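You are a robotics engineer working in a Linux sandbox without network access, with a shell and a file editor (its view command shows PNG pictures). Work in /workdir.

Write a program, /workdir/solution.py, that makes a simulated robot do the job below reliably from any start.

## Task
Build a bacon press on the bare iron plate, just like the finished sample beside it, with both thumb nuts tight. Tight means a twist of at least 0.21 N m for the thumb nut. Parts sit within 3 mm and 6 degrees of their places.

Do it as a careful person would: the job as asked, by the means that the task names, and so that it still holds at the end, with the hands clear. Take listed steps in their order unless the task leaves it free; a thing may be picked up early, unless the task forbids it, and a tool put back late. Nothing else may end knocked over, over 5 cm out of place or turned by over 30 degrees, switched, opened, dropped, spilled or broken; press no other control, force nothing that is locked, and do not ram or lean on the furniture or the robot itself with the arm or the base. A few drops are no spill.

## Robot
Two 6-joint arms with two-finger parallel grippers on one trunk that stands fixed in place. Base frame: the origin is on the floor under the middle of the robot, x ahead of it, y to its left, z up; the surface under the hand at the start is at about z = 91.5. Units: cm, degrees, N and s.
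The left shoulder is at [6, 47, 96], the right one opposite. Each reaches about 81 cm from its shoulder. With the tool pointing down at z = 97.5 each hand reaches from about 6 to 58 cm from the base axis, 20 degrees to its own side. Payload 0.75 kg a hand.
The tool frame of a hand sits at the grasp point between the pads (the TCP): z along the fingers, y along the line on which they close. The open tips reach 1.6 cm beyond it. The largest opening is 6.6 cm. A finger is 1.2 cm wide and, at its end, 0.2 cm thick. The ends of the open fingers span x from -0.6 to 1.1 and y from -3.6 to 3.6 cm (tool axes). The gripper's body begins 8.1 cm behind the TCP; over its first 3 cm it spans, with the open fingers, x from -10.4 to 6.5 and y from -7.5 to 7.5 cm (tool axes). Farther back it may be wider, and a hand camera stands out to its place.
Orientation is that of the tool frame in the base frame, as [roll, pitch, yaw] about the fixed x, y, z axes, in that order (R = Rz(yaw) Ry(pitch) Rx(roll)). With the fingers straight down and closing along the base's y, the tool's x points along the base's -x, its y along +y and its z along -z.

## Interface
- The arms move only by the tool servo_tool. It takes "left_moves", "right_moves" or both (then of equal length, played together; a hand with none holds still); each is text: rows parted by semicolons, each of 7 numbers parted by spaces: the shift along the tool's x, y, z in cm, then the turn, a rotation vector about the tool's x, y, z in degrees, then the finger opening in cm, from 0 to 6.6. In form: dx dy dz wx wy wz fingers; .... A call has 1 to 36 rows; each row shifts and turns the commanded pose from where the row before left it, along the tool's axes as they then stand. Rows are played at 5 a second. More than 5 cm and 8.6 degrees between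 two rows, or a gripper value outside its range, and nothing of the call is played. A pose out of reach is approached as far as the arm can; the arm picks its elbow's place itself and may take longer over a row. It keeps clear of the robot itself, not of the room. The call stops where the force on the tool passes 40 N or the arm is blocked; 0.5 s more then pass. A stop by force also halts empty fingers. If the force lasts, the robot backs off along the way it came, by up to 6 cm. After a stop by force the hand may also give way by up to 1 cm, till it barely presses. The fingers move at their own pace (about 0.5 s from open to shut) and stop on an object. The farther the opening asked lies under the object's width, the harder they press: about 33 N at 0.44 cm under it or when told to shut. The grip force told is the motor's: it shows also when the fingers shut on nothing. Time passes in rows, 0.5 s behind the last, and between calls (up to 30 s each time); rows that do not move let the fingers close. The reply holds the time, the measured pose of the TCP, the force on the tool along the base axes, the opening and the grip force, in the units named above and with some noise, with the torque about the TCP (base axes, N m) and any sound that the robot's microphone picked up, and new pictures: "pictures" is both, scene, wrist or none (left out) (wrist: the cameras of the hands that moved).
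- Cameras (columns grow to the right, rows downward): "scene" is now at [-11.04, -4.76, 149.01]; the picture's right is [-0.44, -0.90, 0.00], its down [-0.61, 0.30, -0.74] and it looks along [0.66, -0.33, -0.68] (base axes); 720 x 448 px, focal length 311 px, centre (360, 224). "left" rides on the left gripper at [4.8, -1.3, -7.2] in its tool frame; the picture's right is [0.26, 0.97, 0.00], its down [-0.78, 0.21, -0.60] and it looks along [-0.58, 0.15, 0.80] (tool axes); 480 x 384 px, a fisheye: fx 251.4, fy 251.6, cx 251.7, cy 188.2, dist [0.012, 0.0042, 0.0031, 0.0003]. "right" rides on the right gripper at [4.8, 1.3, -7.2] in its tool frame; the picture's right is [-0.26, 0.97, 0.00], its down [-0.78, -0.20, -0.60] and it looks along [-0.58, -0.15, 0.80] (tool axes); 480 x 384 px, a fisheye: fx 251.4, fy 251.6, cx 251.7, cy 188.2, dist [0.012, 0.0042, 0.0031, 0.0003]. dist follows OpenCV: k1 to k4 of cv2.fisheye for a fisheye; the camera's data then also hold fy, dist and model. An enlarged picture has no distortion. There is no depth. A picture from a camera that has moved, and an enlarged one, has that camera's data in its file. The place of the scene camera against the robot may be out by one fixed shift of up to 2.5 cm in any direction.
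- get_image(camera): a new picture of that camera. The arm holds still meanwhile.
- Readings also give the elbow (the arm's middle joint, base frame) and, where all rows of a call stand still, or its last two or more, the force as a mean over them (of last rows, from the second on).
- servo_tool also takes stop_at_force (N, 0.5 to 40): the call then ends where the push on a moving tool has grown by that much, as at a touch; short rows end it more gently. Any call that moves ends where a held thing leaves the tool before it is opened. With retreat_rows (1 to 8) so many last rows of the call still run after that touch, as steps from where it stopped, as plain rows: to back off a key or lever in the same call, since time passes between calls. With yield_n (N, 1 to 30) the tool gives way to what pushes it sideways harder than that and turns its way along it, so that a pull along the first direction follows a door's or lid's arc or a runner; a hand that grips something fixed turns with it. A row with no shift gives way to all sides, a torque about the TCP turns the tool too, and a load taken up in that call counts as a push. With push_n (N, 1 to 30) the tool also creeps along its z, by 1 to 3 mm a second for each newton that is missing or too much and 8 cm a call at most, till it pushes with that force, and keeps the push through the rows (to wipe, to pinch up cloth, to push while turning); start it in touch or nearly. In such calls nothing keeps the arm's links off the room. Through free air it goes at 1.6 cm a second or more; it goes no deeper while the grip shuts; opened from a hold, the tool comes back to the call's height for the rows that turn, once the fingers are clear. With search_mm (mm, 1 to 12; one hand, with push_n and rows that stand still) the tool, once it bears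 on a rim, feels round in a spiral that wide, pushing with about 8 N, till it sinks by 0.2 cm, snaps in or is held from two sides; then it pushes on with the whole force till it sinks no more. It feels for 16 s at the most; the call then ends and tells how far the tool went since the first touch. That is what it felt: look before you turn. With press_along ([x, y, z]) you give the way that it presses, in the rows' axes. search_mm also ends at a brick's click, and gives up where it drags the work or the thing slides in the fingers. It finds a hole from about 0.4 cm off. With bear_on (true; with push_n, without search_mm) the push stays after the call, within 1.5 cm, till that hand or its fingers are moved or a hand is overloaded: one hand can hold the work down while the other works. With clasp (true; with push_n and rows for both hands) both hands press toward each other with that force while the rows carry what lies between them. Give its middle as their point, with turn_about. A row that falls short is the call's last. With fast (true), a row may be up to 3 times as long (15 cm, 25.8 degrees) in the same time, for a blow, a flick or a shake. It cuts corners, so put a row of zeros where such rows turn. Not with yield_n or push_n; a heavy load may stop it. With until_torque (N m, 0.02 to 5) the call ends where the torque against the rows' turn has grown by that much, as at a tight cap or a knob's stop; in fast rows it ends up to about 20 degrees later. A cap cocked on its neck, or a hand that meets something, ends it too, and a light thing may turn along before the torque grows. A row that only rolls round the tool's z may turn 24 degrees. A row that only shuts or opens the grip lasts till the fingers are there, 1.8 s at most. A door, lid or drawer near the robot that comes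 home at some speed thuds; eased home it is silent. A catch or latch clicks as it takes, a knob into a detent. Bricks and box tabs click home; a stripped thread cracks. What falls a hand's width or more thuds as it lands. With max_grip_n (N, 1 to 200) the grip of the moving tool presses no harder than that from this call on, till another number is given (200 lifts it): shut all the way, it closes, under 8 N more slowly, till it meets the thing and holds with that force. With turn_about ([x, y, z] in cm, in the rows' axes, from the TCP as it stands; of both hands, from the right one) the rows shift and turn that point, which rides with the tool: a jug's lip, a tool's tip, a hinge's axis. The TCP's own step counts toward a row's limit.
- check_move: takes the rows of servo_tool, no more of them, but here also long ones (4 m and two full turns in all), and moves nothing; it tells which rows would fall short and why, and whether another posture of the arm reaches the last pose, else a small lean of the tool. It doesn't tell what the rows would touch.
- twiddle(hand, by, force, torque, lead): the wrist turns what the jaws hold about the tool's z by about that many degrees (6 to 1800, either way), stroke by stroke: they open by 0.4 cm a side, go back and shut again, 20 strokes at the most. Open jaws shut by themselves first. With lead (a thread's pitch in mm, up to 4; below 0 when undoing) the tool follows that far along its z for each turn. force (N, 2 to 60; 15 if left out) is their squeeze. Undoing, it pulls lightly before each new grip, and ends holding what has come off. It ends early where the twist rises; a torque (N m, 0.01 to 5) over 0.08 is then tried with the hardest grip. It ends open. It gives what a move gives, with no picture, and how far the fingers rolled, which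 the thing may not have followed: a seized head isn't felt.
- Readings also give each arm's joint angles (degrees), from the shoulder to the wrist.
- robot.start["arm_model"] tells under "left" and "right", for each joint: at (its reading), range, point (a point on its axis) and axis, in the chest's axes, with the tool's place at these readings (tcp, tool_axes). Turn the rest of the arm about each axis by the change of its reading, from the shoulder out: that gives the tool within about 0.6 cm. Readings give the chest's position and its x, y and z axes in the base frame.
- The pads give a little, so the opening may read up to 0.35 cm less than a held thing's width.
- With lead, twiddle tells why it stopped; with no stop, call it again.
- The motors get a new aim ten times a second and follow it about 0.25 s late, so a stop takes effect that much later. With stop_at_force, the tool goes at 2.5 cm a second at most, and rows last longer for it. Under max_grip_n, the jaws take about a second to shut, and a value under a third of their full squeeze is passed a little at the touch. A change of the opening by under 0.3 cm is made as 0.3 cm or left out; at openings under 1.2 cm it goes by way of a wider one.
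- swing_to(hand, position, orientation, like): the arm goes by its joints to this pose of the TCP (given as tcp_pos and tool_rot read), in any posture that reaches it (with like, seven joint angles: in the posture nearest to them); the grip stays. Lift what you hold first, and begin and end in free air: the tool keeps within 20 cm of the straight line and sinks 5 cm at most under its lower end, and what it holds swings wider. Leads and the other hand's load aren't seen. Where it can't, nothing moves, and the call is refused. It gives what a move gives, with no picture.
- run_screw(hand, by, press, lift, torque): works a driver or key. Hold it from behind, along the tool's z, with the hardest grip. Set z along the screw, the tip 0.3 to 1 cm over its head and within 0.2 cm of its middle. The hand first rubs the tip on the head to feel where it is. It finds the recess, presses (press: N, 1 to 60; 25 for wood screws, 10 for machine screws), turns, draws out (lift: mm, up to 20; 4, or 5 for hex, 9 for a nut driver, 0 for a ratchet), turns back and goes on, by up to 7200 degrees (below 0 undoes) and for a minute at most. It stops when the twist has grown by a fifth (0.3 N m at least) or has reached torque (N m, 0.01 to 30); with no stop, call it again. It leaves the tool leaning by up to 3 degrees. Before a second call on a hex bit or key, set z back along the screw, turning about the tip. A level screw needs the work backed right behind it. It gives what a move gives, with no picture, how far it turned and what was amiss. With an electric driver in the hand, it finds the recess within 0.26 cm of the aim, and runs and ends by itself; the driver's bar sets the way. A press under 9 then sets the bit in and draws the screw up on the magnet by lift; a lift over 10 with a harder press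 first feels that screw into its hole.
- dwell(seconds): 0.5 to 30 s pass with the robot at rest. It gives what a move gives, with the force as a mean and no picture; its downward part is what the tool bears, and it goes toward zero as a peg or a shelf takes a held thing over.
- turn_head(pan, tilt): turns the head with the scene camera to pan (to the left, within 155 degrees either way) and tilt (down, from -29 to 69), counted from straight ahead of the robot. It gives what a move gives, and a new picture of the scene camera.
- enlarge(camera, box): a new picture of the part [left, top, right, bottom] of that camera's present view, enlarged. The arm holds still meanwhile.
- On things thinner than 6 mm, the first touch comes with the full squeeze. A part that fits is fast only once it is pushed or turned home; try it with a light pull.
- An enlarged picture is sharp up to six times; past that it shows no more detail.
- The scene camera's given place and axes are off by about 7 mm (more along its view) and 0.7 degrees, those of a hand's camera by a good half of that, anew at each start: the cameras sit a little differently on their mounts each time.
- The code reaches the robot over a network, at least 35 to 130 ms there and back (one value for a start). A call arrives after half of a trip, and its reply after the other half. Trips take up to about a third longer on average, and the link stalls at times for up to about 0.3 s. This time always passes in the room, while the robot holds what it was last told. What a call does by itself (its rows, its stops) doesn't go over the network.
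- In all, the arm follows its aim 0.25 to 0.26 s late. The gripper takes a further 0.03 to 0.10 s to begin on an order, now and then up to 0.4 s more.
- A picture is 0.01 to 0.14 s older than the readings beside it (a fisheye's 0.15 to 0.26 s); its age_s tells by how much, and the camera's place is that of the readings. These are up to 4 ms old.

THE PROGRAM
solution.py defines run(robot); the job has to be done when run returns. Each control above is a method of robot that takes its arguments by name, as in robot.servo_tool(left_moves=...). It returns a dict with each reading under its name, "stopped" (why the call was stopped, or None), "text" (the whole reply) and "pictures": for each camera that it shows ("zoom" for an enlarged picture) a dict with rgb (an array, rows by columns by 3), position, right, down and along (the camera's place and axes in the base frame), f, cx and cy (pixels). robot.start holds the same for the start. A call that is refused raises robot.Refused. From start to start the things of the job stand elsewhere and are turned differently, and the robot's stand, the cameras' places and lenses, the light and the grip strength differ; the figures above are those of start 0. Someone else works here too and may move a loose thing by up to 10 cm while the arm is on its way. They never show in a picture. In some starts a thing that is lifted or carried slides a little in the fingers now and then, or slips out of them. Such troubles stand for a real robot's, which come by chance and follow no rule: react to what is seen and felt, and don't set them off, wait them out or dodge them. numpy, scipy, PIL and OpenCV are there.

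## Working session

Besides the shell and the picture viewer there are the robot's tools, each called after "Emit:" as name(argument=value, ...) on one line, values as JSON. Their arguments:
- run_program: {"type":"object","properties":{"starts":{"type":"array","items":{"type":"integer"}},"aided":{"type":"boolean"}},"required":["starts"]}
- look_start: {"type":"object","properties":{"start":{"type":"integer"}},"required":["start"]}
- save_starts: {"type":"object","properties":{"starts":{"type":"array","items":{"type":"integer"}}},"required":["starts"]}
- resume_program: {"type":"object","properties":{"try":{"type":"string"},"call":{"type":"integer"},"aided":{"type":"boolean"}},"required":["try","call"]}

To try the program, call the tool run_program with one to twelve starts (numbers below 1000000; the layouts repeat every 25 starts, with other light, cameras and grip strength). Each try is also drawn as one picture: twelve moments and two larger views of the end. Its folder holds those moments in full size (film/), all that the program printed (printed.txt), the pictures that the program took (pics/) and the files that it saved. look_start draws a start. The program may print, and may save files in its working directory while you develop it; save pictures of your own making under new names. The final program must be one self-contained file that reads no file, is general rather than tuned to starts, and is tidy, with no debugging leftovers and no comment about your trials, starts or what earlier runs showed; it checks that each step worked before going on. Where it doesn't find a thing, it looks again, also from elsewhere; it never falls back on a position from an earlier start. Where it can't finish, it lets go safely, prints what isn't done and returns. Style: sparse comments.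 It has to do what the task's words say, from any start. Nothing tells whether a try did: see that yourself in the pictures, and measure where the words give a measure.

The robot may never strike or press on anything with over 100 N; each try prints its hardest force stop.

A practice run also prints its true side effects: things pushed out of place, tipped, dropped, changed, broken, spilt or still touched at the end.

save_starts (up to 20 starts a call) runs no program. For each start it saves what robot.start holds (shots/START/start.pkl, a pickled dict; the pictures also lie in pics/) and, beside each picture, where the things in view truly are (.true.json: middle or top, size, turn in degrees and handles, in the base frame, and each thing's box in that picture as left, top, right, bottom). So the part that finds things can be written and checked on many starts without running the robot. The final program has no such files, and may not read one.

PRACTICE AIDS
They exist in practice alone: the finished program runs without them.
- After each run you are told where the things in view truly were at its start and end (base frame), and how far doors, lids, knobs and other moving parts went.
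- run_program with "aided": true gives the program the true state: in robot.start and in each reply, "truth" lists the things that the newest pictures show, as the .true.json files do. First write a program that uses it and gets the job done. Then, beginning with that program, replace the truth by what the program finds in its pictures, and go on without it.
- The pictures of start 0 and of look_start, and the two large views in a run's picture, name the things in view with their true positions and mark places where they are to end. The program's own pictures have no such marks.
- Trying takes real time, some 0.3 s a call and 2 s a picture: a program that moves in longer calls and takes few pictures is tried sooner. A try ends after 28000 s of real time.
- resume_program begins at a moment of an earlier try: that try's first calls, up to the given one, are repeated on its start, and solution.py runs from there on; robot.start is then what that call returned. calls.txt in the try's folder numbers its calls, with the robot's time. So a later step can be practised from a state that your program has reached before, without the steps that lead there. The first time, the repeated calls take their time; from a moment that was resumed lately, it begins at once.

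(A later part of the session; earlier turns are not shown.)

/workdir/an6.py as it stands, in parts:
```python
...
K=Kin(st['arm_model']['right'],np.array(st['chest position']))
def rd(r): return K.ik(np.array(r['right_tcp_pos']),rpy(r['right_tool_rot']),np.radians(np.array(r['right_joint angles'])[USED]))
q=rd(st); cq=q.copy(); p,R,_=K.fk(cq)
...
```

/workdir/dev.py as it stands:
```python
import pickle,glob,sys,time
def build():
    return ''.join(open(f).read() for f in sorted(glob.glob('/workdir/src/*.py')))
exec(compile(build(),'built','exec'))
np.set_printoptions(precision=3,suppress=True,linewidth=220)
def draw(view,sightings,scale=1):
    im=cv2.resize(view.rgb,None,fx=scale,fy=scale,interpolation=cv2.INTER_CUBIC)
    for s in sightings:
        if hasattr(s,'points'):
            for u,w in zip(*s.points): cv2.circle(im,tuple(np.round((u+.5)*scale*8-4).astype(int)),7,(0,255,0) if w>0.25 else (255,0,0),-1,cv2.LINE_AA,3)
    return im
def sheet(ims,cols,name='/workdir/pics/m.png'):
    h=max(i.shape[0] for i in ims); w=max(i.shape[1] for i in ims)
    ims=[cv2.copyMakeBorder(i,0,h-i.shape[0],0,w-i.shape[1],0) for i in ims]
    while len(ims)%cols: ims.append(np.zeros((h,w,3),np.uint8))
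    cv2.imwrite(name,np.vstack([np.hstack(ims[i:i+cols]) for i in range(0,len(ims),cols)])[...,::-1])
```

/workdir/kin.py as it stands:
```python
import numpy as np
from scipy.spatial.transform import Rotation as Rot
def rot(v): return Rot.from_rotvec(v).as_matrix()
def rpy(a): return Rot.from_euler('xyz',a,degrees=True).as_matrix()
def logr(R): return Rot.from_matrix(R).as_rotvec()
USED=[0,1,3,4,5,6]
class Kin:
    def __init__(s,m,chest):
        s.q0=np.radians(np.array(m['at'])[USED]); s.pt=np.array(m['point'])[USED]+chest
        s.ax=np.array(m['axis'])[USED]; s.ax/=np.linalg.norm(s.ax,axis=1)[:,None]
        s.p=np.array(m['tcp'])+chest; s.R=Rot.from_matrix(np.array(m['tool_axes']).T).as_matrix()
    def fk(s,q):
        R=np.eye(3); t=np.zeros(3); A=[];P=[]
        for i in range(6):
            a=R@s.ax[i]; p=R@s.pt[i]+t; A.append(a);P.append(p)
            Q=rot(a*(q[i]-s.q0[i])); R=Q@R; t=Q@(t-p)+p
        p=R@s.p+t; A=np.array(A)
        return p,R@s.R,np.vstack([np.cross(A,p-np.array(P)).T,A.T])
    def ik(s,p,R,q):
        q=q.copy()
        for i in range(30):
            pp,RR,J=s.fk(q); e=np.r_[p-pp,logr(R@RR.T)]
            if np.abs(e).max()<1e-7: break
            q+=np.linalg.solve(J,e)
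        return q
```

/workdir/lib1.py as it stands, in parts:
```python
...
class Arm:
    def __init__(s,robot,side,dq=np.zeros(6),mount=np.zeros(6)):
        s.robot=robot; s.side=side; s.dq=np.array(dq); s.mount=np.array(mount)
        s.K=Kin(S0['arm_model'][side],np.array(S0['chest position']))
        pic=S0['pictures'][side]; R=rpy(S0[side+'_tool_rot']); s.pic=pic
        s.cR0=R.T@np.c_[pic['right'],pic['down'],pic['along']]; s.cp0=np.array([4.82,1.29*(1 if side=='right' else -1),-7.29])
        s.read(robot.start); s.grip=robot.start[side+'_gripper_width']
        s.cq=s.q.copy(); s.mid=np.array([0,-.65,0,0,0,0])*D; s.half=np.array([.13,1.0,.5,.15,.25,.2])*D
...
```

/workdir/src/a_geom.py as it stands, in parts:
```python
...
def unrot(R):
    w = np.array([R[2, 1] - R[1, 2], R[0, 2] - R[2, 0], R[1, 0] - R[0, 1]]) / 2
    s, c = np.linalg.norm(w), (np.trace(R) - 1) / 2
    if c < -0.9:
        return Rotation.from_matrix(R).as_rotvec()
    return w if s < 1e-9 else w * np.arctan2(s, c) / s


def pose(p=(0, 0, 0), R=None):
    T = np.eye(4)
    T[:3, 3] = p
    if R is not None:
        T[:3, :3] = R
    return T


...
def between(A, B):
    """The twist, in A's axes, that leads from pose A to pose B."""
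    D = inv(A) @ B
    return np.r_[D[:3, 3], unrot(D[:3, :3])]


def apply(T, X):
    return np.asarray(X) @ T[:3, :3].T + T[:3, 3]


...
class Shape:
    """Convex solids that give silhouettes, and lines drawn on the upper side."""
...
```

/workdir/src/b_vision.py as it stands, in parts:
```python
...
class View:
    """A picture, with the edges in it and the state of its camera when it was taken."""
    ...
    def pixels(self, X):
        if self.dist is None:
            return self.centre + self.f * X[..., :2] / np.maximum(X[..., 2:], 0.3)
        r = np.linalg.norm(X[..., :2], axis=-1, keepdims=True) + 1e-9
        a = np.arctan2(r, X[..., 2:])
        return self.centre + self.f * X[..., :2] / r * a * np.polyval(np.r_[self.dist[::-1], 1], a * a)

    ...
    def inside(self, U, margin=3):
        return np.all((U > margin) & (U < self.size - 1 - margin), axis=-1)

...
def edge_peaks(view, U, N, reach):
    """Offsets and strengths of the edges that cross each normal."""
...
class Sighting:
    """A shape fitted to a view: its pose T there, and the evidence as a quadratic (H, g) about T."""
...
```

```bash
cd /workdir; ls -la --time-style=full-iso runs/011*/ runs/012*/ | grep -v '^total'; cat runs/011*/printed.txt | cut -c1-200
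```

```text
runs/011_start0/:
drwxr-xr-x  4 agent agent    4096 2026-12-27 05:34:06.690870082 +0000 .
drwxr-xr-x 12 agent agent    4096 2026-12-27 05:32:57.114867147 +0000 ..
-rw-r--r--  1 agent agent    1053 1970-01-01 00:00:00.000000000 +0000 calls.txt
drwxr-xr-x  2 agent agent    4096 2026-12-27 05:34:06.678870082 +0000 film
-rw-r--r--  1 agent agent 1393124 1970-01-01 00:00:00.000000000 +0000 film.png
-rw-r--r--  1 agent agent 2183114 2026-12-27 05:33:56.762869663 +0000 log.pkl
drwxr-xr-x  2 agent agent    4096 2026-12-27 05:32:57.837328037 +0000 pics
-rw-r--r--  1 agent agent    6459 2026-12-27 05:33:56.760413582 +0000 printed.txt
-rw-r--r--  1 agent agent    1131 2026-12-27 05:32:57.118711013 +0000 solution.py

runs/011_start25/:
drwxr-xr-x  4 agent agent    4096 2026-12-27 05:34:04.798870002 +0000 .
drwxr-xr-x 12 agent agent    4096 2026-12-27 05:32:57.114867147 +0000 ..
-rw-r--r--  1 agent agent    1052 1970-01-01 00:00:00.000000000 +0000 calls.txt
drwxr-xr-x  2 agent agent    4096 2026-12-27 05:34:04.786870002 +0000 film
-rw-r--r--  1 agent agent 1201190 1970-01-01 00:00:00.000000000 +0000 film.png
-rw-r--r--  1 agent agent 2183029 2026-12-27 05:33:56.486560366 +0000 log.pkl
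drwxr-xr-x  2 agent agent    4096 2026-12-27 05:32:56.912815016 +0000 pics
-rw-r--r--  1 agent agent    6459 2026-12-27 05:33:56.482967354 +0000 printed.txt
-rw-r--r--  1 agent agent    1131 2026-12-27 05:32:56.164686741 +0000 solution.py
r 2.2 to [ 41. -22. 108.] err [ 0.16 -0.02  0.01] [ 0.17  0.07 -0.02] qe [-0.23  0.24 -0.37  0.18  0.08 -0.18] sg [-1.  1. -1.  1. -1. -1.] F [-12.9  -8.6  -6.9] w 6.6 0.1  2.0
z1 3.0 [ 41.18 -22.02 108.02] e [ 0.11  0.07 -0.06 -0.03 -0.37 -0.01] tau [0.67 1.29 4.42 0.11 3.21 0.04] [-12.65, -8.1, -6.48]
z1 3.8 [ 41.2  -22.02 108.04] e [ 0.12  0.1  -0.07 -0.02 -0.29  0.01] tau [ 0.26  1.25  4.17 -0.05  3.01  0.02] [-11.67, -7.7, -5.91]
z1 4.5 [ 41.24 -22.04 108.04] e [ 0.18  0.05  0.01 -0.02 -0.32  0.06] tau [ 0.26  0.74  3.72 -0.01  2.93  0.03] [-11.18, -7.33, -5.22]
z1 5.3 [ 41.25 -22.03 108.05] e [ 0.17  0.09 -0.04 -0.01 -0.22  0.06] tau [0.35 0.99 3.89 0.   2.95 0.05] [-10.27, -6.85, -4.84]
z1 6.1 [ 41.27 -22.03 108.06] e [ 0.18  0.05  0.04 -0.01 -0.26  0.07] tau [ 0.01  0.55  3.21 -0.12  2.61  0.06] [-9.71, -6.48, -4.13]
z1 6.9 [ 41.28 -22.02 108.06] e [ 0.18  0.02  0.09 -0.01 -0.27  0.07] tau [0.51 0.9  3.38 0.09 2.53 0.04] [-9.27, -5.54, -3.91]
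z1 7.7 [ 41.29 -22.02 108.07] e [ 0.19 -0.    0.14 -0.01 -0.3   0.08] tau [0.34 0.28 2.7  0.05 2.31 0.01] [-8.72, -5.73, -3.64]
z1 8.4 [ 41.29 -22.03 108.11] e [ 0.2  -0.    0.22 -0.01 -0.38  0.08] tau [-0.01  0.31  2.52 -0.09  2.12  0.05] [-8.15, -5.35, -3.47]
z1 9.2 [ 41.3  -22.03 108.11] e [ 0.2   0.06  0.13 -0.01 -0.25 -0.  ] tau [ 0.25  0.24  2.62 -0.01  2.23 -0.01] [-7.92, -4.7, -2.69]
z1 10.0 [ 41.31 -22.02 108.11] e [ 0.2   0.03  0.17 -0.01 -0.26 -0.01] tau [0.32 0.38 2.45 0.03 2.03 0.03] [-7.57, -4.71, -2.81]
dw 11.6 [ 41.33 -22.02 108.11] e [ 0.21 -0.01  0.23 -0.01 -0.28  0.01] tau [-0.13  0.38  1.93 -0.17  1.56  0.05] [-6.82, -4.19, -2.22]
dw 13.2 [ 41.36 -22.   108.08] e [ 0.22 -0.08  0.27 -0.01 -0.25  0.01] tau [0.49 0.4  1.88 0.15 1.5  0.04] [-6.45, -3.73, -1.93]
dw 14.7 [ 41.37 -22.   108.07] e [ 0.22 -0.09  0.27 -0.01 -0.24  0.01] tau [0.27 0.21 1.59 0.03 1.36 0.06] [-5.94, -3.69, -1.69]
dw 16.3 [ 41.38 -21.99 108.07] e [ 0.22 -0.13  0.32 -0.01 -0.26  0.01] tau [-0.03  0.26  1.79 -0.12  1.47  0.05] [-5.31, -3.04, -1.48]
z6 18.1 [ 41.4  -21.99 108.06] e [ 0.23 -0.16  0.35 -0.01 -0.25  0.03] tau [0.13 0.08 1.39 0.01 1.22 0.07] [-4.65, -2.9, -0.96]
z6 19.9 [ 41.41 -21.98 108.05] e [ 0.23 -0.19  0.37 -0.01 -0.25  0.02] tau [ 0.22 -0.04  1.49 -0.    1.36  0.08] [-4.3, -2.77, -0.84]
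z6 21.6 [ 41.41 -21.98 108.05] e [ 0.23 -0.19  0.37 -0.01 -0.25  0.02] tau [ 0.21  0.43  1.28 -0.    0.93  0.07] [-3.93, -2.51, -0.86]
z6 23.4 [ 41.42 -21.98 108.04] e [ 0.28 -0.2   0.36 -0.11 -0.22  0.06] tau [-0.44  0.3   1.18 -0.28  0.9  -0.01] [-3.87, -2.26, -1.02]
z6 25.2 [ 41.42 -21.98 108.03] e [ 0.28 -0.19  0.34 -0.11 -0.2   0.06] tau [ 0.14 -0.49  0.53  0.01  0.78  0.  ] [-3.47, -2.28, -0.6]
dn 26.0 [ 41.52 -21.92 108.03] e [ 0.3  -0.4   1.22 -0.1  -0.68  0.06] tau [-0.01 -2.02 -2.37  0.   -0.57  0.03] None
dn 26.9 [ 41.51 -21.92 107.49] e [ 0.32 -0.45  0.83 -0.11 -0.44  0.09] tau [-0.66 -2.17 -3.24 -0.25 -1.21  0.04] None
dn 27.7 [ 41.48 -21.9  107.05] e [ 0.3  -0.54  0.68 -0.12 -0.4   0.07] tau [-0.41 -1.53 -3.04 -0.14 -1.39  0.01] None
dn 28.4 [ 41.43 -21.91 106.59] e [ 0.25 -0.63  0.51 -0.04 -0.44  0.03] tau [ 0.24 -0.9  -2.69  0.16 -1.46  0.01] None
dn 29.2 [ 41.48 -21.89 106.35] e [ 0.33 -0.6   0.6  -0.12 -0.36  0.1 ] tau [-0.24 -1.42 -3.13 -0.06 -1.49  0.01] None
dn 30.0 [ 41.47 -21.83 105.95] e [ 0.27 -0.72  0.58 -0.13 -0.31  0.05] tau [-0.05 -1.18 -3.04  0.04 -1.58  0.01] None
dn 30.8 [ 41.42 -21.78 105.73] e [ 0.2  -0.71  0.71 -0.13 -0.46 -0.03] tau [-0.37 -1.18 -3.2  -0.11 -1.73 -0.01] None
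dn 31.6 [ 41.4  -21.77 105.3 ] e [ 0.15 -0.83  0.63 -0.04 -0.47  0.03] tau [-0.46 -1.28 -3.42 -0.16 -1.77 -0.02] None
dn 32.4 [ 41.39 -21.75 104.86] e [ 0.14 -0.82  0.35 -0.05 -0.19 -0.07] tau [-0.17 -1.38 -3.6   0.01 -1.88  0.06] None
dn 33.1 [ 41.37 -21.69 104.65] e [ 0.08 -0.87  0.6  -0.05 -0.39 -0.04] tau [-0.34 -1.08 -3.54 -0.1  -2.    0.  ] None
dn 33.9 [ 41.37 -21.7  104.24] e [ 0.1  -0.91  0.45 -0.05 -0.3  -0.01] tau [-0.63 -1.47 -3.56 -0.23 -1.79 -0.03] None
dn 34.7 [ 41.39 -21.68 104.07] e [ 0.16 -0.92  0.71 -0.15 -0.44 -0.06] tau [-0.41 -1.22 -3.2  -0.13 -1.65  0.  ] None
y  35.5 [ 41.33 -21.65 103.96] e [ 0.16 -0.82  0.35 -0.05 -0.19  0.06] tau [-0.55 -0.75 -2.76 -0.25 -1.55 -0.03] None
y  36.3 [ 41.27 -21.58 103.97] e [ 0.18 -0.79  0.31 -0.05 -0.19  0.07] tau [-0.23 -0.45 -2.05 -0.09 -1.31 -0.02] None
y  37.0 [ 41.18 -21.49 103.96] e [ 0.15 -0.8   0.3  -0.05 -0.27  0.14] tau [-0.34 -0.81 -2.8  -0.1  -1.54  0.  ] None
y  37.8 [ 41.14 -21.42 103.95] e [ 0.17 -0.8   0.28 -0.06 -0.24  0.16] tau [-0.03 -0.72 -3.14  0.04 -1.85 -0.02] None
y  38.6 [ 41.1  -21.36 103.94] e [ 0.21 -0.79  0.23 -0.06 -0.21  0.2 ] tau [-0.63 -1.09 -3.28 -0.2  -1.75 -0.04] None
y  39.4 [ 41.01 -21.21 103.92] e [ 0.11 -0.8   0.2  -0.06 -0.16  0.11] tau [-0.41  0.55  0.21 -0.23 -0.15 -0.01] None
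y  40.2 [ 40.93 -21.16 103.94] e [ 0.13 -0.7   0.09 -0.06 -0.15  0.13] tau [-0.21 -0.09 -1.17 -0.08 -0.71 -0.01] None
y  41.0 [ 40.89 -21.08 103.94] e [ 0.15 -0.72  0.1  -0.06 -0.15  0.14] tau [-0.51  0.08 -0.74 -0.21 -0.45 -0.01] None
y  41.8 [ 40.83 -21.   103.94] e [ 0.15 -0.69  0.06 -0.07 -0.13  0.14] tau [-0.18 -0.57 -1.19 -0.06 -0.46 -0.03] None
y  42.5 [ 40.83 -20.99 103.94] e [ 0.26 -0.61 -0.07 -0.06  0.01  0.27] tau [-0.03  0.84  1.36 -0.08  0.54 -0.05] None
y  43.3 [ 40.73 -20.86 103.95] e [ 0.18 -0.58 -0.1  -0.06  0.02  0.08] tau [-0.44  1.16  1.42 -0.19  0.57 -0.01] None
y  44.1 [ 40.67 -20.76 103.94] e [ 0.17 -0.57 -0.15 -0.06  0.05  0.07] tau [-0.55 -0.02 -0.79 -0.2  -0.47  0.01] None
sf 44.9 [ 40.64 -20.79 104.06] e [ 0.15 -0.55 -0.52 -0.07  0.31  0.07] tau [-0.16  2.07  3.26 -0.17  1.18 -0.04] None
sf 45.7 [ 40.59 -20.75 104.35] e [ 0.07 -0.49 -0.63 -0.07  0.36 -0.02] tau [-0.11  2.04  3.37 -0.19  1.29 -0.03] None
sf 46.4 [ 40.58 -20.76 104.78] e [ 0.06 -0.47 -0.4  -0.07  0.12 -0.04] tau [ 0.4   1.87  3.73  0.12  1.74 -0.02] None
sf 47.2 [ 40.6  -20.75 105.05] e [ 0.04 -0.43 -0.52 -0.06  0.29 -0.04] tau [-0.29  2.6   4.12 -0.26  1.62 -0.02] None
sf 48.0 [ 40.61 -20.74 105.47] e [ 0.02 -0.39 -0.37 -0.05  0.2  -0.07] tau [-0.12  1.71  3.68 -0.15  1.81 -0.01] None
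sf 48.8 [ 40.57 -20.76 105.68] e [-0.   -0.42 -0.47 -0.07  0.14  0.  ] tau [ 0.05  1.96  3.73 -0.11  1.69 -0.  ] None
sf 49.6 [ 40.57 -20.73 106.07] e [-0.06 -0.31 -0.47 -0.05  0.23 -0.05] tau [ 0.12  2.02  3.95 -0.09  1.86 -0.03] None
sf 50.4 [ 40.53 -20.78 106.31] e [-0.05 -0.16 -0.82 -0.05  0.42 -0.04] tau [ 0.21  2.02  3.86 -0.02  1.75 -0.02] None
r 2.0 to [ 41. -22. 108.] err [ 0.07  0.07 -0.05] [ 0.22 -0.02  0.09] qe [-0.06  0.1  -0.04  0.17 -0.2  -0.12] sg [-1.  1. -1.  1. -1. -1.] F [-14.2  -8.8  -7.7] w 6.59 0.0  2.3
z1 2.8 [ 41.13 -21.89 107.98] e [-0.08  0.16 -0.27 -0.01 -0.05 -0.08] tau [ 0.11  1.67  4.69 -0.1   2.9   0.04] [-13.28, -8.63, -8.41]
z1 3.5 [ 41.14 -21.88 107.99] e [-0.08  0.12 -0.2  -0.01 -0.08 -0.08] tau [-0.08  0.65  3.23 -0.08  2.31  0.02] [-12.42, -8.1, -7.19]
z1 4.3 [ 41.15 -21.88 107.99] e [-0.07  0.11 -0.17 -0.01 -0.09 -0.07] tau [0.53 0.5  2.78 0.19 2.08 0.02] [-8.52, -5.56, -4.18]
z1 5.1 [ 41.16 -21.87 107.99] e [-0.07  0.07 -0.12 -0.01 -0.11 -0.08] tau [ 0.3   0.17  2.25  0.04  1.8  -0.01] [-7.92, -4.88, -4.02]
z1 5.9 [ 41.16 -21.87 108.  ] e [-0.07  0.07 -0.1  -0.01 -0.13 -0.08] tau [0.03 0.1  2.1  0.01 1.74 0.05] [-7.67, -5.22, -3.45]
z1 6.7 [ 41.17 -21.87 108.  ] e [-0.07  0.05 -0.07 -0.01 -0.14 -0.07] tau [0.46 0.05 2.2  0.16 1.84 0.07] [-7.8, -4.67, -3.05]
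z1 7.4 [ 41.18 -21.87 108.  ] e [-0.06  0.03 -0.05 -0.01 -0.14 -0.06] tau [0.52 0.22 2.23 0.2  1.74 0.03] [-6.92, -4.64, -3.01]
z1 8.2 [ 41.18 -21.86 108.  ] e [-0.07  0.02 -0.03 -0.01 -0.15 -0.08] tau [ 0.05  0.01  1.85 -0.01  1.58  0.02] [-6.57, -4.36, -3.18]
z1 9.0 [ 41.19 -21.86 108.  ] e [-0.07  0.08 -0.11 -0.   -0.02 -0.06] tau [0.15 0.19 1.73 0.01 1.35 0.02] [-6.42, -4.09, -2.39]
z1 9.8 [ 41.2  -21.86 108.  ] e [-0.06  0.06 -0.09 -0.   -0.03 -0.06] tau [ 0.16 -0.02  1.71  0.05  1.47  0.01] [-5.88, -3.63, -2.59]
dw 11.3 [ 41.21 -21.86 107.99] e [-0.05  0.05 -0.08 -0.   -0.02 -0.05] tau [0.43 0.19 1.57 0.15 1.25 0.04] [-5.75, -3.55, -2.24]
dw 12.9 [ 41.22 -21.85 107.99] e [-0.05  0.02 -0.04 -0.   -0.03 -0.05] tau [ 0.09  0.27  1.52 -0.03  1.12  0.01] [-5.28, -3.31, -1.88]
dw 14.5 [ 41.22 -21.85 107.98] e [-0.05  0.02 -0.06 -0.   -0.01 -0.05] tau [0.12 0.25 1.41 0.02 1.05 0.01] [-4.95, -3.15, -1.5]
dw 16.0 [ 41.23 -21.85 107.98] e [-0.05  0.   -0.04 -0.   -0.02 -0.05] tau [ 0.03 -0.01  1.2  -0.02  1.02  0.01] [-4.48, -2.78, -1.4]
z6 17.8 [ 41.24 -21.84 107.97] e [-0.05 -0.11  0.1  -0.01 -0.15 -0.05] tau [0.24 0.12 1.34 0.08 1.05 0.03] [-4.15, -2.73, -1.29]
z6 19.6 [ 41.24 -21.82 107.93] e [-0.07 -0.12  0.04 -0.01 -0.08 -0.07] tau [ 0.02 -0.24  0.82 -0.02  0.83  0.  ] [-3.77, -2.51, -1.04]
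z6 21.4 [ 41.24 -21.82 107.92] e [-0.07 -0.11  0.01 -0.01 -0.06 -0.07] tau [-0.05 -0.47  0.68  0.01  0.85 -0.  ] [-3.58, -2.23, -0.82]
z6 23.1 [ 41.25 -21.82 107.91] e [-0.06 -0.13  0.02 -0.01 -0.04 -0.06] tau [ 0.27 -0.4   0.68  0.12  0.82  0.01] [-3.07, -1.94, -0.99]
z6 24.9 [ 41.25 -21.82 107.9 ] e [-0.06 -0.13 -0.01 -0.01 -0.02 -0.06] tau [ 0.14 -0.39  0.5   0.08  0.64  0.06] [-3.08, -1.86, -0.59]
dn 25.7 [ 41.31 -21.78 107.87] e [-0.05 -0.22  0.66 -0.   -0.39 -0.06] tau [-0.14 -1.79 -1.85 -0.   -0.26  0.01] None
dn 26.5 [ 41.34 -21.77 107.48] e [-0.02 -0.33  0.64 -0.01 -0.36 -0.13] tau [-0.14 -1.56 -2.41  0.01 -0.87  0.02] None
dn 27.3 [ 41.36 -21.75 107.11] e [-0.   -0.45  0.68 -0.01 -0.38 -0.12] tau [-0.31 -2.1  -2.96 -0.07 -1.04  0.02] None
dn 28.1 [ 41.3  -21.76 106.7 ] e [-0.01 -0.53  0.58 -0.03 -0.5  -0.13] tau [-0.13 -1.39 -2.97  0.02 -1.44  0.02] None
dn 28.9 [ 41.28 -21.73 106.43] e [-0.04 -0.62  0.76 -0.04 -0.7  -0.07] tau [-0.46 -1.58 -3.22 -0.15 -1.5  -0.01] None
dn 29.6 [ 41.31 -21.7  106.19] e [-0.03 -0.65  0.92 -0.03 -0.73 -0.06] tau [-0.57 -1.07 -2.76 -0.2  -1.39 -0.03] None
dn 30.4 [ 41.33 -21.68 105.86] e [-0.02 -0.7   0.93 -0.03 -0.69 -0.15] tau [-0.1  -1.62 -3.05  0.02 -1.31 -0.  ] None
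dn 31.2 [ 41.34 -21.64 105.56] e [-0.04 -0.76  1.03 -0.03 -0.71 -0.17] tau [ 0.01 -1.85 -3.1   0.12 -1.24  0.03] None
dn 32.0 [ 41.32 -21.66 105.08] e [-0.01 -0.76  0.67 -0.04 -0.46 -0.13] tau [ 0.08 -1.21 -2.99  0.14 -1.47  0.03] None
dn 32.8 [ 41.3  -21.68 104.72] e [ 0.01 -0.82  0.67 -0.05 -0.6  -0.12] tau [-0.01 -1.45 -3.36  0.12 -1.6   0.02] None
dn 33.5 [ 41.31 -21.68 104.42] e [ 0.03 -0.77  0.59 -0.05 -0.47 -0.09] tau [-0.1  -1.5  -3.41  0.07 -1.62  0.02] None
dn 34.3 [ 41.29 -21.69 104.18] e [ 0.05 -0.8   0.75 -0.05 -0.7  -0.08] tau [-0.26 -1.29 -3.5  -0.03 -1.85  0.01] None
y  35.1 [ 41.25 -21.62 104.13] e [ 0.07 -0.73  0.54 -0.05 -0.47  0.05] tau [-0.26 -0.91 -3.38  0.01 -1.93 -0.02] None
y  35.9 [ 41.18 -21.52 104.12] e [ 0.05 -0.79  0.6  -0.05 -0.57  0.12] tau [-0.2  -0.42 -1.59 -0.06 -0.79 -0.03] None
y  36.6 [ 41.17 -21.52 104.11] e [ 0.17 -0.76  0.53 -0.05 -0.54  0.25] tau [-0.37 -0.33 -1.29 -0.1  -0.6  -0.02] None
y  37.4 [ 41.12 -21.44 104.09] e [ 0.18 -0.68  0.37 -0.05 -0.36  0.26] tau [-0.33 -1.29 -3.28 -0.04 -1.64 -0.  ] None
y  38.2 [ 41.08 -21.34 104.07] e [ 0.17 -0.71  0.37 -0.05 -0.33  0.26] tau [ 0.09 -1.19 -3.02  0.1  -1.58 -0.04] None
y  39.0 [ 41.   -21.27 104.08] e [ 0.12 -0.65  0.27  0.05 -0.3   0.21] tau [-0.36 -0.51 -1.89 -0.06 -1.15  0.02] None
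y  39.8 [ 40.93 -21.17 104.06] e [ 0.09 -0.63  0.2   0.05 -0.24  0.19] tau [ 0.13  0.12 -0.09  0.04 -0.09 -0.05] None
y  40.5 [ 40.87 -21.09 104.06] e [ 0.09 -0.61  0.16  0.05 -0.22  0.19] tau [-0.12  0.36  0.01 -0.08 -0.18 -0.04] None
y  41.3 [ 40.84 -21.05 104.07] e [ 0.16 -0.59  0.14  0.04 -0.23  0.25] tau [-0.18  0.25  0.89 -0.09  0.52 -0.04] None
y  42.1 [ 40.75 -20.94 104.08] e [ 0.1  -0.55  0.1   0.04 -0.22  0.2 ] tau [ 0.47  0.55  0.35  0.23 -0.01 -0.03] None
y  42.9 [ 40.73 -20.9  104.08] e [ 0.18 -0.55  0.08  0.04 -0.21  0.27] tau [-0.35  0.51  1.02 -0.2   0.47 -0.03] None
y  43.7 [ 40.62 -20.77 104.11] e [ 0.09 -0.49  0.05  0.04 -0.23  0.19] tau [-0.13  1.21  2.29 -0.06  1.07 -0.01] None
sf 44.4 [ 40.58 -20.74 104.27] e [ 0.02 -0.52 -0.18  0.03 -0.07  0.12] tau [ 0.02  2.24  3.87 -0.1   1.59 -0.05] None
sf 45.2 [ 40.56 -20.74 104.57] e [-0.01 -0.48 -0.24  0.03 -0.05  0.09] tau [ 0.28  1.9   3.86  0.08  1.79 -0.01] None
sf 46.0 [ 40.59 -20.71 104.91] e [-0.04 -0.5  -0.12  0.04 -0.04  0.07] tau [-0.12  1.82  3.8  -0.12  1.81 -0.02] None
sf 46.8 [ 40.57 -20.73 105.1 ] e [-0.06 -0.4  -0.47  0.04  0.21  0.06] tau [ 0.36  1.65  3.68  0.09  1.82 -0.03] None
sf 47.5 [ 40.54 -20.74 105.34] e [-0.08 -0.42 -0.57  0.03  0.22  0.14] tau [ 0.05  1.7   3.75 -0.03  1.87  0.02] None
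sf 48.3 [ 40.54 -20.79 105.79] e [-0.04 -0.29 -0.47  0.04  0.09  0.17] tau [ 0.34  1.89  3.76  0.01  1.74 -0.07] None
sf 49.1 [ 40.55 -20.74 106.2 ] e [-0.11 -0.3  -0.24  0.05 -0.03 -0.  ] tau [ 0.17  1.87  4.09 -0.02  2.03 -0.01] None
sf 49.9 [ 40.5  -20.8  106.48] e [-0.1  -0.2  -0.42  0.04 -0.05  0.11] tau [-0.01  1.86  3.69 -0.09  1.72 -0.03] Nonels: cannot access 'runs/012*/': No such file or directory
```

```bash
cd /workdir && python3 - <<'EOF'
import pickle,cv2,numpy as np
ims=[]
for s,side in ((0,'right'),(3,'right'),(7,'right'),(0,'left'),(7,'left'),(12,'left')):
    st=pickle.load(open(f'shots/{s}/start.pkl','rb')); p=st['pictures'][side]; ims.append(p['rgb'][...,::-1]); print({k:v for k,v in p.items() if k!='rgb'})
cv2.imwrite('pics/m.png',np.vstack([np.hstack(ims[:3]),np.hstack(ims[3:])]))
EOF
cat an4.py an5.py
```

```text
{'position': array([ 22.29, -30.43, 127.11]), 'right': array([ 0.2566,  0.9665, -0.0049]), 'down': array([ 0.7795, -0.204 ,  0.5923]), 'along': array([ 0.5715, -0.1558, -0.8057]), 'f': 251.4, 'cx': 251.7, 'cy': 188.2, 'fy': 251.6, 'dist': array([0.012 , 0.0042, 0.0031, 0.0003]), 'model': 'fisheye', 'age_s': 0.232}
{'position': array([ 21.97, -10.18, 124.71]), 'right': array([ 0.2566,  0.9665, -0.0113]), 'down': array([ 0.7784, -0.1998,  0.5951]), 'along': array([ 0.5729, -0.1615, -0.8036]), 'f': 251.4, 'cx': 251.7, 'cy': 188.2, 'fy': 251.6, 'dist': array([0.012 , 0.0042, 0.0031, 0.0003]), 'model': 'fisheye', 'age_s': 0.19}
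{'position': array([ 21.31, -11.54, 124.76]), 'right': array([ 0.2535,  0.9673, -0.0101]), 'down': array([ 0.7784, -0.1978,  0.5957]), 'along': array([ 0.5742, -0.1589, -0.8032]), 'f': 251.4, 'cx': 251.7, 'cy': 188.2, 'fy': 251.6, 'dist': array([0.012 , 0.0042, 0.0031, 0.0003]), 'model': 'fisheye', 'age_s': 0.219}
{'position': array([ 25.25,  45.67, 126.68]), 'right': array([-0.2557,  0.9668,  0.0037]), 'down': array([0.7799, 0.2041, 0.5916]), 'along': array([ 0.5712,  0.1542, -0.8063]), 'f': 251.4, 'cx': 251.7, 'cy': 188.2, 'fy': 251.6, 'dist': array([0.012 , 0.0042, 0.0031, 0.0003]), 'model': 'fisheye', 'age_s': 0.227}
{'position': array([ 21.36,  11.4 , 124.68]), 'right': array([-0.2546,  0.967 ,  0.0099]), 'down': array([0.7798, 0.1992, 0.5935]), 'along': array([ 0.5719,  0.1589, -0.8048]), 'f': 251.4, 'cx': 251.7, 'cy': 188.2, 'fy': 251.6, 'dist': array([0.012 , 0.0042, 0.0031, 0.0003]), 'model': 'fisheye', 'age_s': 0.211}
{'position': array([ 22.59,   8.31, 124.59]), 'right': array([-0.2554,  0.9668,  0.0099]), 'down': array([0.7788, 0.1998, 0.5946]), 'along': array([ 0.5728,  0.1596, -0.804 ]), 'f': 251.4, 'cx': 251.7, 'cy': 188.2, 'fy': 251.6, 'dist': array([0.012 , 0.0042, 0.0031, 0.0003]), 'model': 'fisheye', 'age_s': 0.208}
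from lib1 import *
from scipy.optimize import least_squares
L=pickle.load(open('runs/007_start0/log.pkl','rb'))
Z=[r for n,k,r in L if n=='enlarge']
class Rb: start=S0
A=Arm(Rb,'right',**R0)
Rc=rot(A.mount[:3])@A.cR0; c=A.cp0+A.mount[3:]
pts=[(1,3.3,0,(208,149)),(1,3.3,1,(216,297)),(2,-3.3,0,(242,148)),(2,-3.3,1,(311,272)),(3,-.99,0,(111,183)),(3,-.99,1,(151,286)),(3,.99,0,(353,121)),(3,.99,1,(377,229))]
def f(x):
    o=[]
    for i,y,j,u in pts:
        X=np.array([x[2*j],y+x[4]+np.sign(y)*x[5],x[2*j+1]]); o.append(project(Z[i]['pictures']['zoom'],rot(x[6:9])@X,Rc,c)[0]-u)
    return np.r_[np.concatenate(o),x[6:9]*100]
r=least_squares(f,[1,1.6,0,1.6,0,0,0,0,0]); print(r.x[:6],r.x[6:]/D,r.fun)
for z in Z: p=z['pictures']['zoom']; print(p['f'],p['cx'],p['cy'])
print([k['box'] for n,k,r in L if n=='enlarge'])
from lib1 import *
import cv2
L=pickle.load(open('runs/007_start0/log.pkl','rb'))
Z=[r for n,k,r in L if n=='enlarge']
class Rb: start=S0
A=Arm(Rb,'right',**R0)
def rect(r,c,z,half,S,yaw=0):
    A.p,A.R,_=A.K.fk(r['_q']+A.dq); p=r['pictures']['zoom']
    g=np.meshgrid(np.arange(-half[0],half[0],1/S),np.arange(half[1],-half[1],-1/S))
    X=np.stack([g[0],g[1],0*g[0]],-1).reshape(-1,3)@rot([0,0,yaw*D]).T+[c[0],c[1],z]
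    U=project(p,X,*A.cam()).astype(np.float32).reshape(g[0].shape+(2,))
    im=cv2.remap(p['rgb'],U[...,0],U[...,1],cv2.INTER_CUBIC)
    for i in range(-int(half[0]),int(half[0])+1):
        for j in range(-int(half[1]),int(half[1])+1): cv2.drawMarker(im,(int((i+half[0])*S),int((half[1]-j)*S)),(255,0,0),0,5)
    return im
a=np.hstack([rect(Z[0],(40,-38.7),94.9,(2,2),100),rect(Z[5],(51.5,-44.5),93.1,(2,2),100),rect(Z[7],(33.6,-24.9),93,(2,2),100),rect(Z[9],(43,-19.4),102.4,(2,2),100)])
b=rect(Z[6],(47.5,-32.3),93.5,(8,2),100,-88)
c=np.hstack([rect(Z[10],(43.5,-14.9),92.7,(10,6),40,-96),rect(Z[8],(43.5,-14.9),92.7,(10,6),40,-96)])
cv2.imwrite('pics/m.png',np.vstack([a,b,c])[...,::-1])
```

View /workdir/pics/m.png

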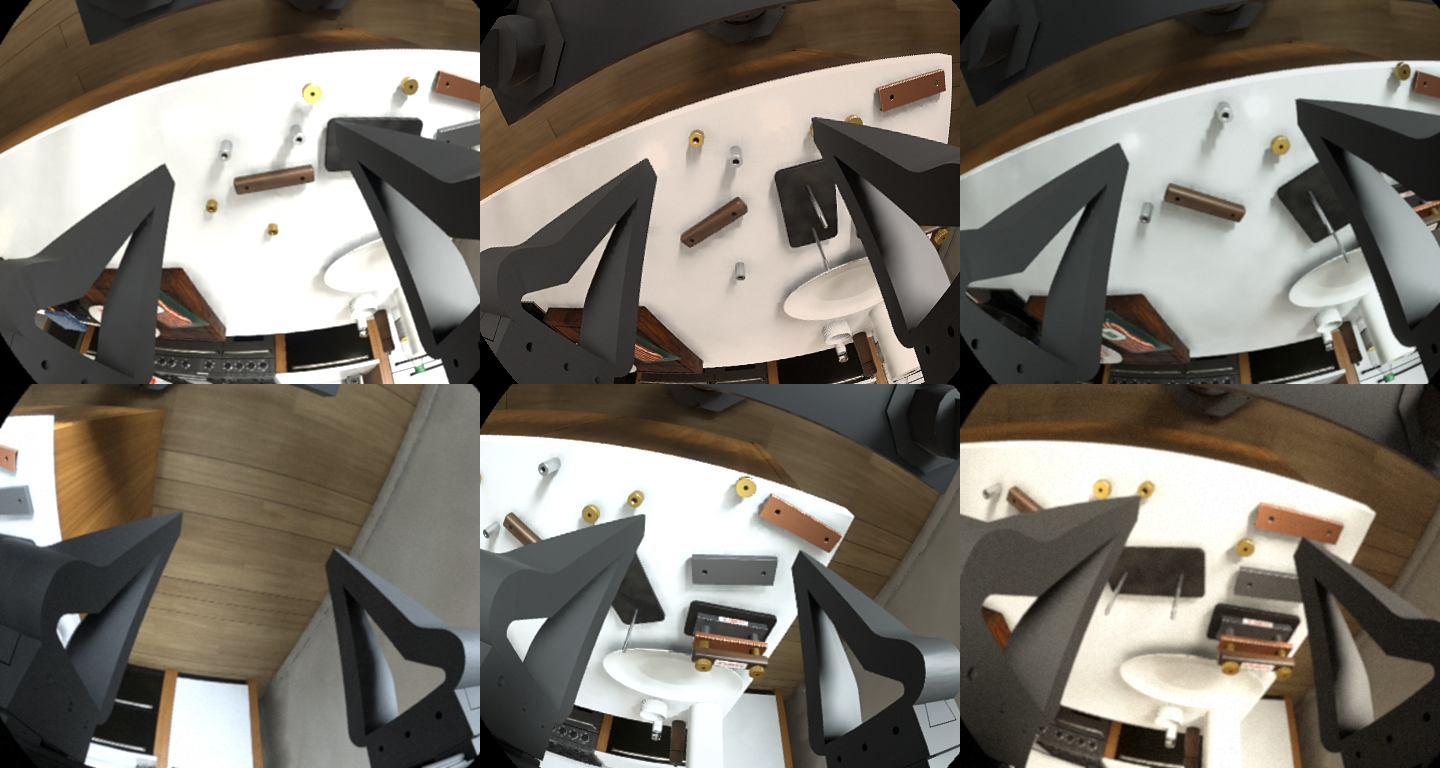

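```bash
cd /workdir && cat > an7.py <<'EOF'
from dev import *
from kin import rpy
from scipy.optimize import least_squares
def lines(p,w):
    out=[]
    for s in (-1,1):
        out.append(np.array([[p[0],s*(w/2+p[1]),-1.5],[p[2],s*(w/2+p[3]),1.6],[p[4],s*w/2,1.6],[p[5],s*w/2,1.6],[p[6],s*w/2,-3.0]]))
    return out
V=[]; M={}
for side in ('right','left'):
    Ms=[]
    for s in range(25):
        st=pickle.load(open(f'shots/{s}/start.pkl','rb')); p=st['pictures'][side]
        T=pose(st[side+'_tcp_pos'],rpy(st[side+'_tool_rot'])); C=pose(p['position'],np.c_[p['right'],p['down'],p['along']])
        Ms.append(inv(T)@C); V.append([View(p,side),st[side+'_gripper_width'],side,np.zeros(6)])
    m=np.mean(Ms,0); m[:3,:3]=Rotation.from_matrix(m[:3,:3]).as_matrix(); M[side]=m; print(side,m,np.std(Ms,0)[:3,3])
M['right'][:3,3]=[4.82,1.29,-7.29]; M['left'][:3,3]=[4.82,-1.29,-7.29]
# first guess from start 0
v=V[0][0]; C=pose(M['right'][:3,3]+[-.18,-.09,.65],rot(np.array([-.6,-.14,-.03])*DEG)@M['right'][:3,:3])
def dist(a,b,u): 
    X=a+(b-a)*np.linspace(-.5,1.5,400)[:,None]; U=v.pixels(apply(inv(C),X)); return np.linalg.norm(U-u,axis=1).min()
def f(x):
    L=lines([x[0],x[1],.77,.15,.77,-.22,x[2]],6.6)
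    return [dist(L[0][0],L[0][1],(100,209)),dist(L[1][0],L[1][1],(440,130)),dist(L[0][3],L[0][4],(164,280)),dist(L[1][3],L[1][4],(392,278))]
r=least_squares(f,[1.6,1.5,-1.6],diff_step=0.02); print(r.x,r.fun)
P=np.array([r.x[0],r.x[1],.77,.15,.77,-.22,r.x[2]])
sig=np.array([.4,.4,.4,.007,.007,.007])
def cam(side,m): return pose(M[side][:3,3]+m[:3],rot(m[3:])@M[side][:3,:3])
for it in range(3):
    obs=[];ims=[]
    for k,(v,w,side,m) in enumerate(V):
        T0=inv(M[side]); sh=Shape((0,0,0),[],lines(P,w))
        J=np.stack([between(T0,inv(cam(side,e*1e-5)))/1e-5 for e in np.eye(6)],1)
        s=Sighting(v,sh,T0,J@np.diag(sig**2)@J.T); C=inv(s.T); m=np.r_[C[:3,3]-M[side][:3,3],unrot(C[:3,:3]@M[side][:3,:3].T)]; V[k][3]=m
        if it==2: print(k,side,m[:3],m[3:]/DEG,'%.2f'%s.score); ims.append(draw(v,[s]))
        if s.score<0.35: continue
        L=lines(P,w); ids=[(i,j,t) for i in (0,1) for j in range(4) for t in np.linspace(.1,.9,(14,0,3,14)[j])]
        def pts(P,m,ids=ids,w=w,side=side,v=v,e=0):
            L=lines(P,w); return v.pixels(apply(inv(cam(side,m)),[L[i][j]+(t+e)*(L[i][j+1]-L[i][j]) for i,j,t in ids]))
        U=pts(P,m); t=pts(P,m,e=.01)-U; N=np.c_[t[:,1],-t[:,0]]/np.linalg.norm(t,axis=1)[:,None]
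        pl,stg=edge_peaks(v,U,N,3); b=(stg*np.exp(-.5*(pl/2)**2)).argmax(1); n=np.arange(len(U))
        obs.append((k,pts,U+N*pl[n,b][:,None],N,stg[n,b]*v.inside(U)))
    free=[0,1,3,4,5,6]
    def g(x):
        Q=P.copy(); Q[free]=x[:6]; Q[2]=Q[4]
        return np.concatenate([np.r_[((pts(Q,x[6+6*i:12+6*i])-U)*N).sum(1)*w*2,x[6+6*i:12+6*i]/sig] for i,(k,pts,U,N,w) in enumerate(obs)])
    import scipy.sparse as sp
    S=sp.hstack([np.ones((len(obs)*68,6)),sp.block_diag([np.ones((68,6))]*len(obs))])
    r=least_squares(g,np.r_[P[free],np.concatenate([V[o[0]][3] for o in obs])],jac_sparsity=S,loss='soft_l1',x_scale='jac',max_nfev=15)
    P[free]=r.x[:6]; P[2]=P[4]; m=r.x[6:].reshape(-1,6); print(len(obs),P,np.median(np.abs(r.fun)),m.mean(0),m.std(0))
sheet([ims[i] for i in (0,3,7,25,32,37)],3)
EOF
python3 an7.py
```

```text
right [[-0.256 -0.776 -0.577  4.843]
 [ 0.967 -0.205 -0.153  1.313]
 [ 0.    -0.597  0.802 -7.28 ]
 [ 0.     0.     0.     1.   ]] [0.08  0.064 0.03 ]
left [[ 0.256 -0.776 -0.577  4.852]
 [ 0.967  0.206  0.153 -1.274]
 [ 0.    -0.597  0.803 -7.219]
 [ 0.     0.     0.     1.   ]] [0.042 0.044 0.019]
[-6.352 30.171 -1.255] [3.499 2.383 4.211 5.391]
47 [-2.398 16.954  1.784 -2.783  1.784 -0.077 -0.937] 0.14755548984986736 [ 0.001 -0.044  0.054 -0.004 -0.001 -0.002] [0.321 0.333 0.365 0.02  0.013 0.011]
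23 [-0.654 10.415  2.068 -4.081  2.068 -0.076 -0.898] 0.20312168627314314 [ 0.003  0.038  0.063 -0.001 -0.001 -0.003] [0.285 0.349 0.439 0.022 0.01  0.011]
0 right [-0.073 -0.169  0.843] [-0.761 -0.113  0.613] 0.31
1 right [-0.095 -0.447  0.289] [-0.34  -0.097 -0.321] 0.33
2 right [ 0.325 -0.146 -0.881] [-0.391 -0.152 -0.107] 0.38
3 right [-0.052 -0.225  0.364] [-0.873 -0.041 -0.006] 0.35
4 right [0.139 0.122 0.491] [-0.803 -0.189  0.505] 0.30
5 right [-0.272 -0.058  0.575] [-0.846  0.146 -0.372] 0.28
6 right [-0.233 -0.33   0.482] [-0.258 -0.063 -0.922] 0.34
7 right [-0.883 -0.402  0.345] [-0.331 -0.009 -1.305] 0.40
8 right [-0.738 -0.121  0.176] [-0.804 -0.417  1.36 ] 0.34
9 right [-0.291 -0.656 -0.256] [-0.156 -0.109  1.159] 0.30
10 right [-0.181 -0.319  0.129] [-0.517 -0.322 -1.403] 0.31
11 right [-0.202  0.463 -0.127] [-0.025 -0.261 -0.953] 0.20
12 right [-0.318 -0.315  0.703] [-0.89   0.286 -0.845] 0.40
13 right [-0.446 -0.18   0.406] [-0.581 -0.593 -0.668] 0.35
14 right [0.21  0.167 0.167] [-0.465 -0.165  0.024] 0.32
15 right [ 0.373  0.151 -0.548] [-0.648  0.074  0.032] 0.35
16 right [-0.07  -0.252  0.215] [-0.843  0.083 -0.478] 0.38
17 right [-0.476 -0.315  0.498] [-1.058 -0.194 -0.968] 0.35
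18 right [-0.235 -0.005  0.601] [-0.451 -0.164 -0.786] 0.37
19 right [ 0.172 -0.217 -0.098] [ 0.012 -0.124 -0.136] 0.37
20 right [-0.106 -0.312  0.352] [-0.272 -0.01  -0.703] 0.33
21 right [ 0.256 -0.328  0.306] [-0.785 -0.054  0.301] 0.31
22 right [ 0.163 -0.247 -0.291] [-0.406 -0.242 -0.022] 0.33
23 right [ 0.147  0.15  -0.021] [-0.518 -0.261 -0.526] 0.30
24 right [ 0.391 -0.148  0.154] [-0.78  -0.196  0.23 ] 0.23
25 left [ 0.175 -0.056  0.271] [ 0.543  0.009 -0.807] 0.33
26 left [ 0.283  0.282 -0.389] [ 0.331 -0.352  0.545] 0.35
27 left [ 0.559  0.08  -0.347] [ 0.422 -0.095  0.038] 0.29
28 left [ 0.779 -0.051 -0.675] [ 0.173 -0.018 -0.099] 0.32
29 left [-0.142  0.092  0.55 ] [ 0.892  0.007 -0.291] 0.29
30 left [ 0.418 -0.232 -0.28 ] [ 0.503 -0.217 -0.018] 0.28
31 left [ 0.18   0.036 -0.053] [ 0.535 -0.13  -0.123] 0.41
32 left [-0.503 -0.049 -0.851] [ 0.234 -0.226 -0.886] 0.29
33 left [ 0.615 -0.147 -0.186] [ 0.202 -0.375  0.064] 0.26
34 left [ 0.697 -0.264 -0.301] [ 0.196 -0.125  0.031] 0.28
35 left [ 0.406 -0.249 -0.675] [ 0.237 -0.321  0.412] 0.35
36 left [ 0.109 -0.4    0.11 ] [ 0.469 -0.17  -0.145] 0.28
37 left [-0.246 -0.147  0.336] [-0.027  0.158  0.213] 0.17
38 left [ 0.148 -0.216  0.243] [ 0.746 -0.305  0.332] 0.28
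39 left [-0.053  0.376 -0.253] [ 0.451 -0.016  1.202] 0.43
40 left [0.401 0.506 0.655] [0.561 0.196 0.455] 0.24
41 left [ 0.282  0.307 -0.296] [ 0.459 -0.11   0.199] 0.34
42 left [-0.072 -0.446 -0.048] [-0.1    0.413  0.245] 0.17
43 left [-0.19  -0.521  0.052] [ 0.004 -0.373  0.483] 0.28
44 left [0.251 0.103 0.785] [ 0.738 -0.066  0.031] 0.27
45 left [0.12  0.383 0.034] [0.111 0.099 0.648] 0.32
46 left [ 0.205  0.113 -0.509] [ 0.344 -0.083  0.337] 0.28
47 left [ 0.216 -0.027 -0.438] [ 0.198 -0.203  0.531] 0.26
48 left [0.112 0.312 0.048] [ 0.58   0.034 -0.067] 0.39
49 left [-0.086  0.499  0.405] [ 0.545  0.257 -0.364] 0.42
12 [ 0.772  5.217  2.312 -5.013  2.312 -0.01  -0.849] 0.24140786165528774 [-0.025 -0.006 -0.022 -0.004 -0.001 -0.002] [0.296 0.321 0.443 0.02  0.008 0.011]
```

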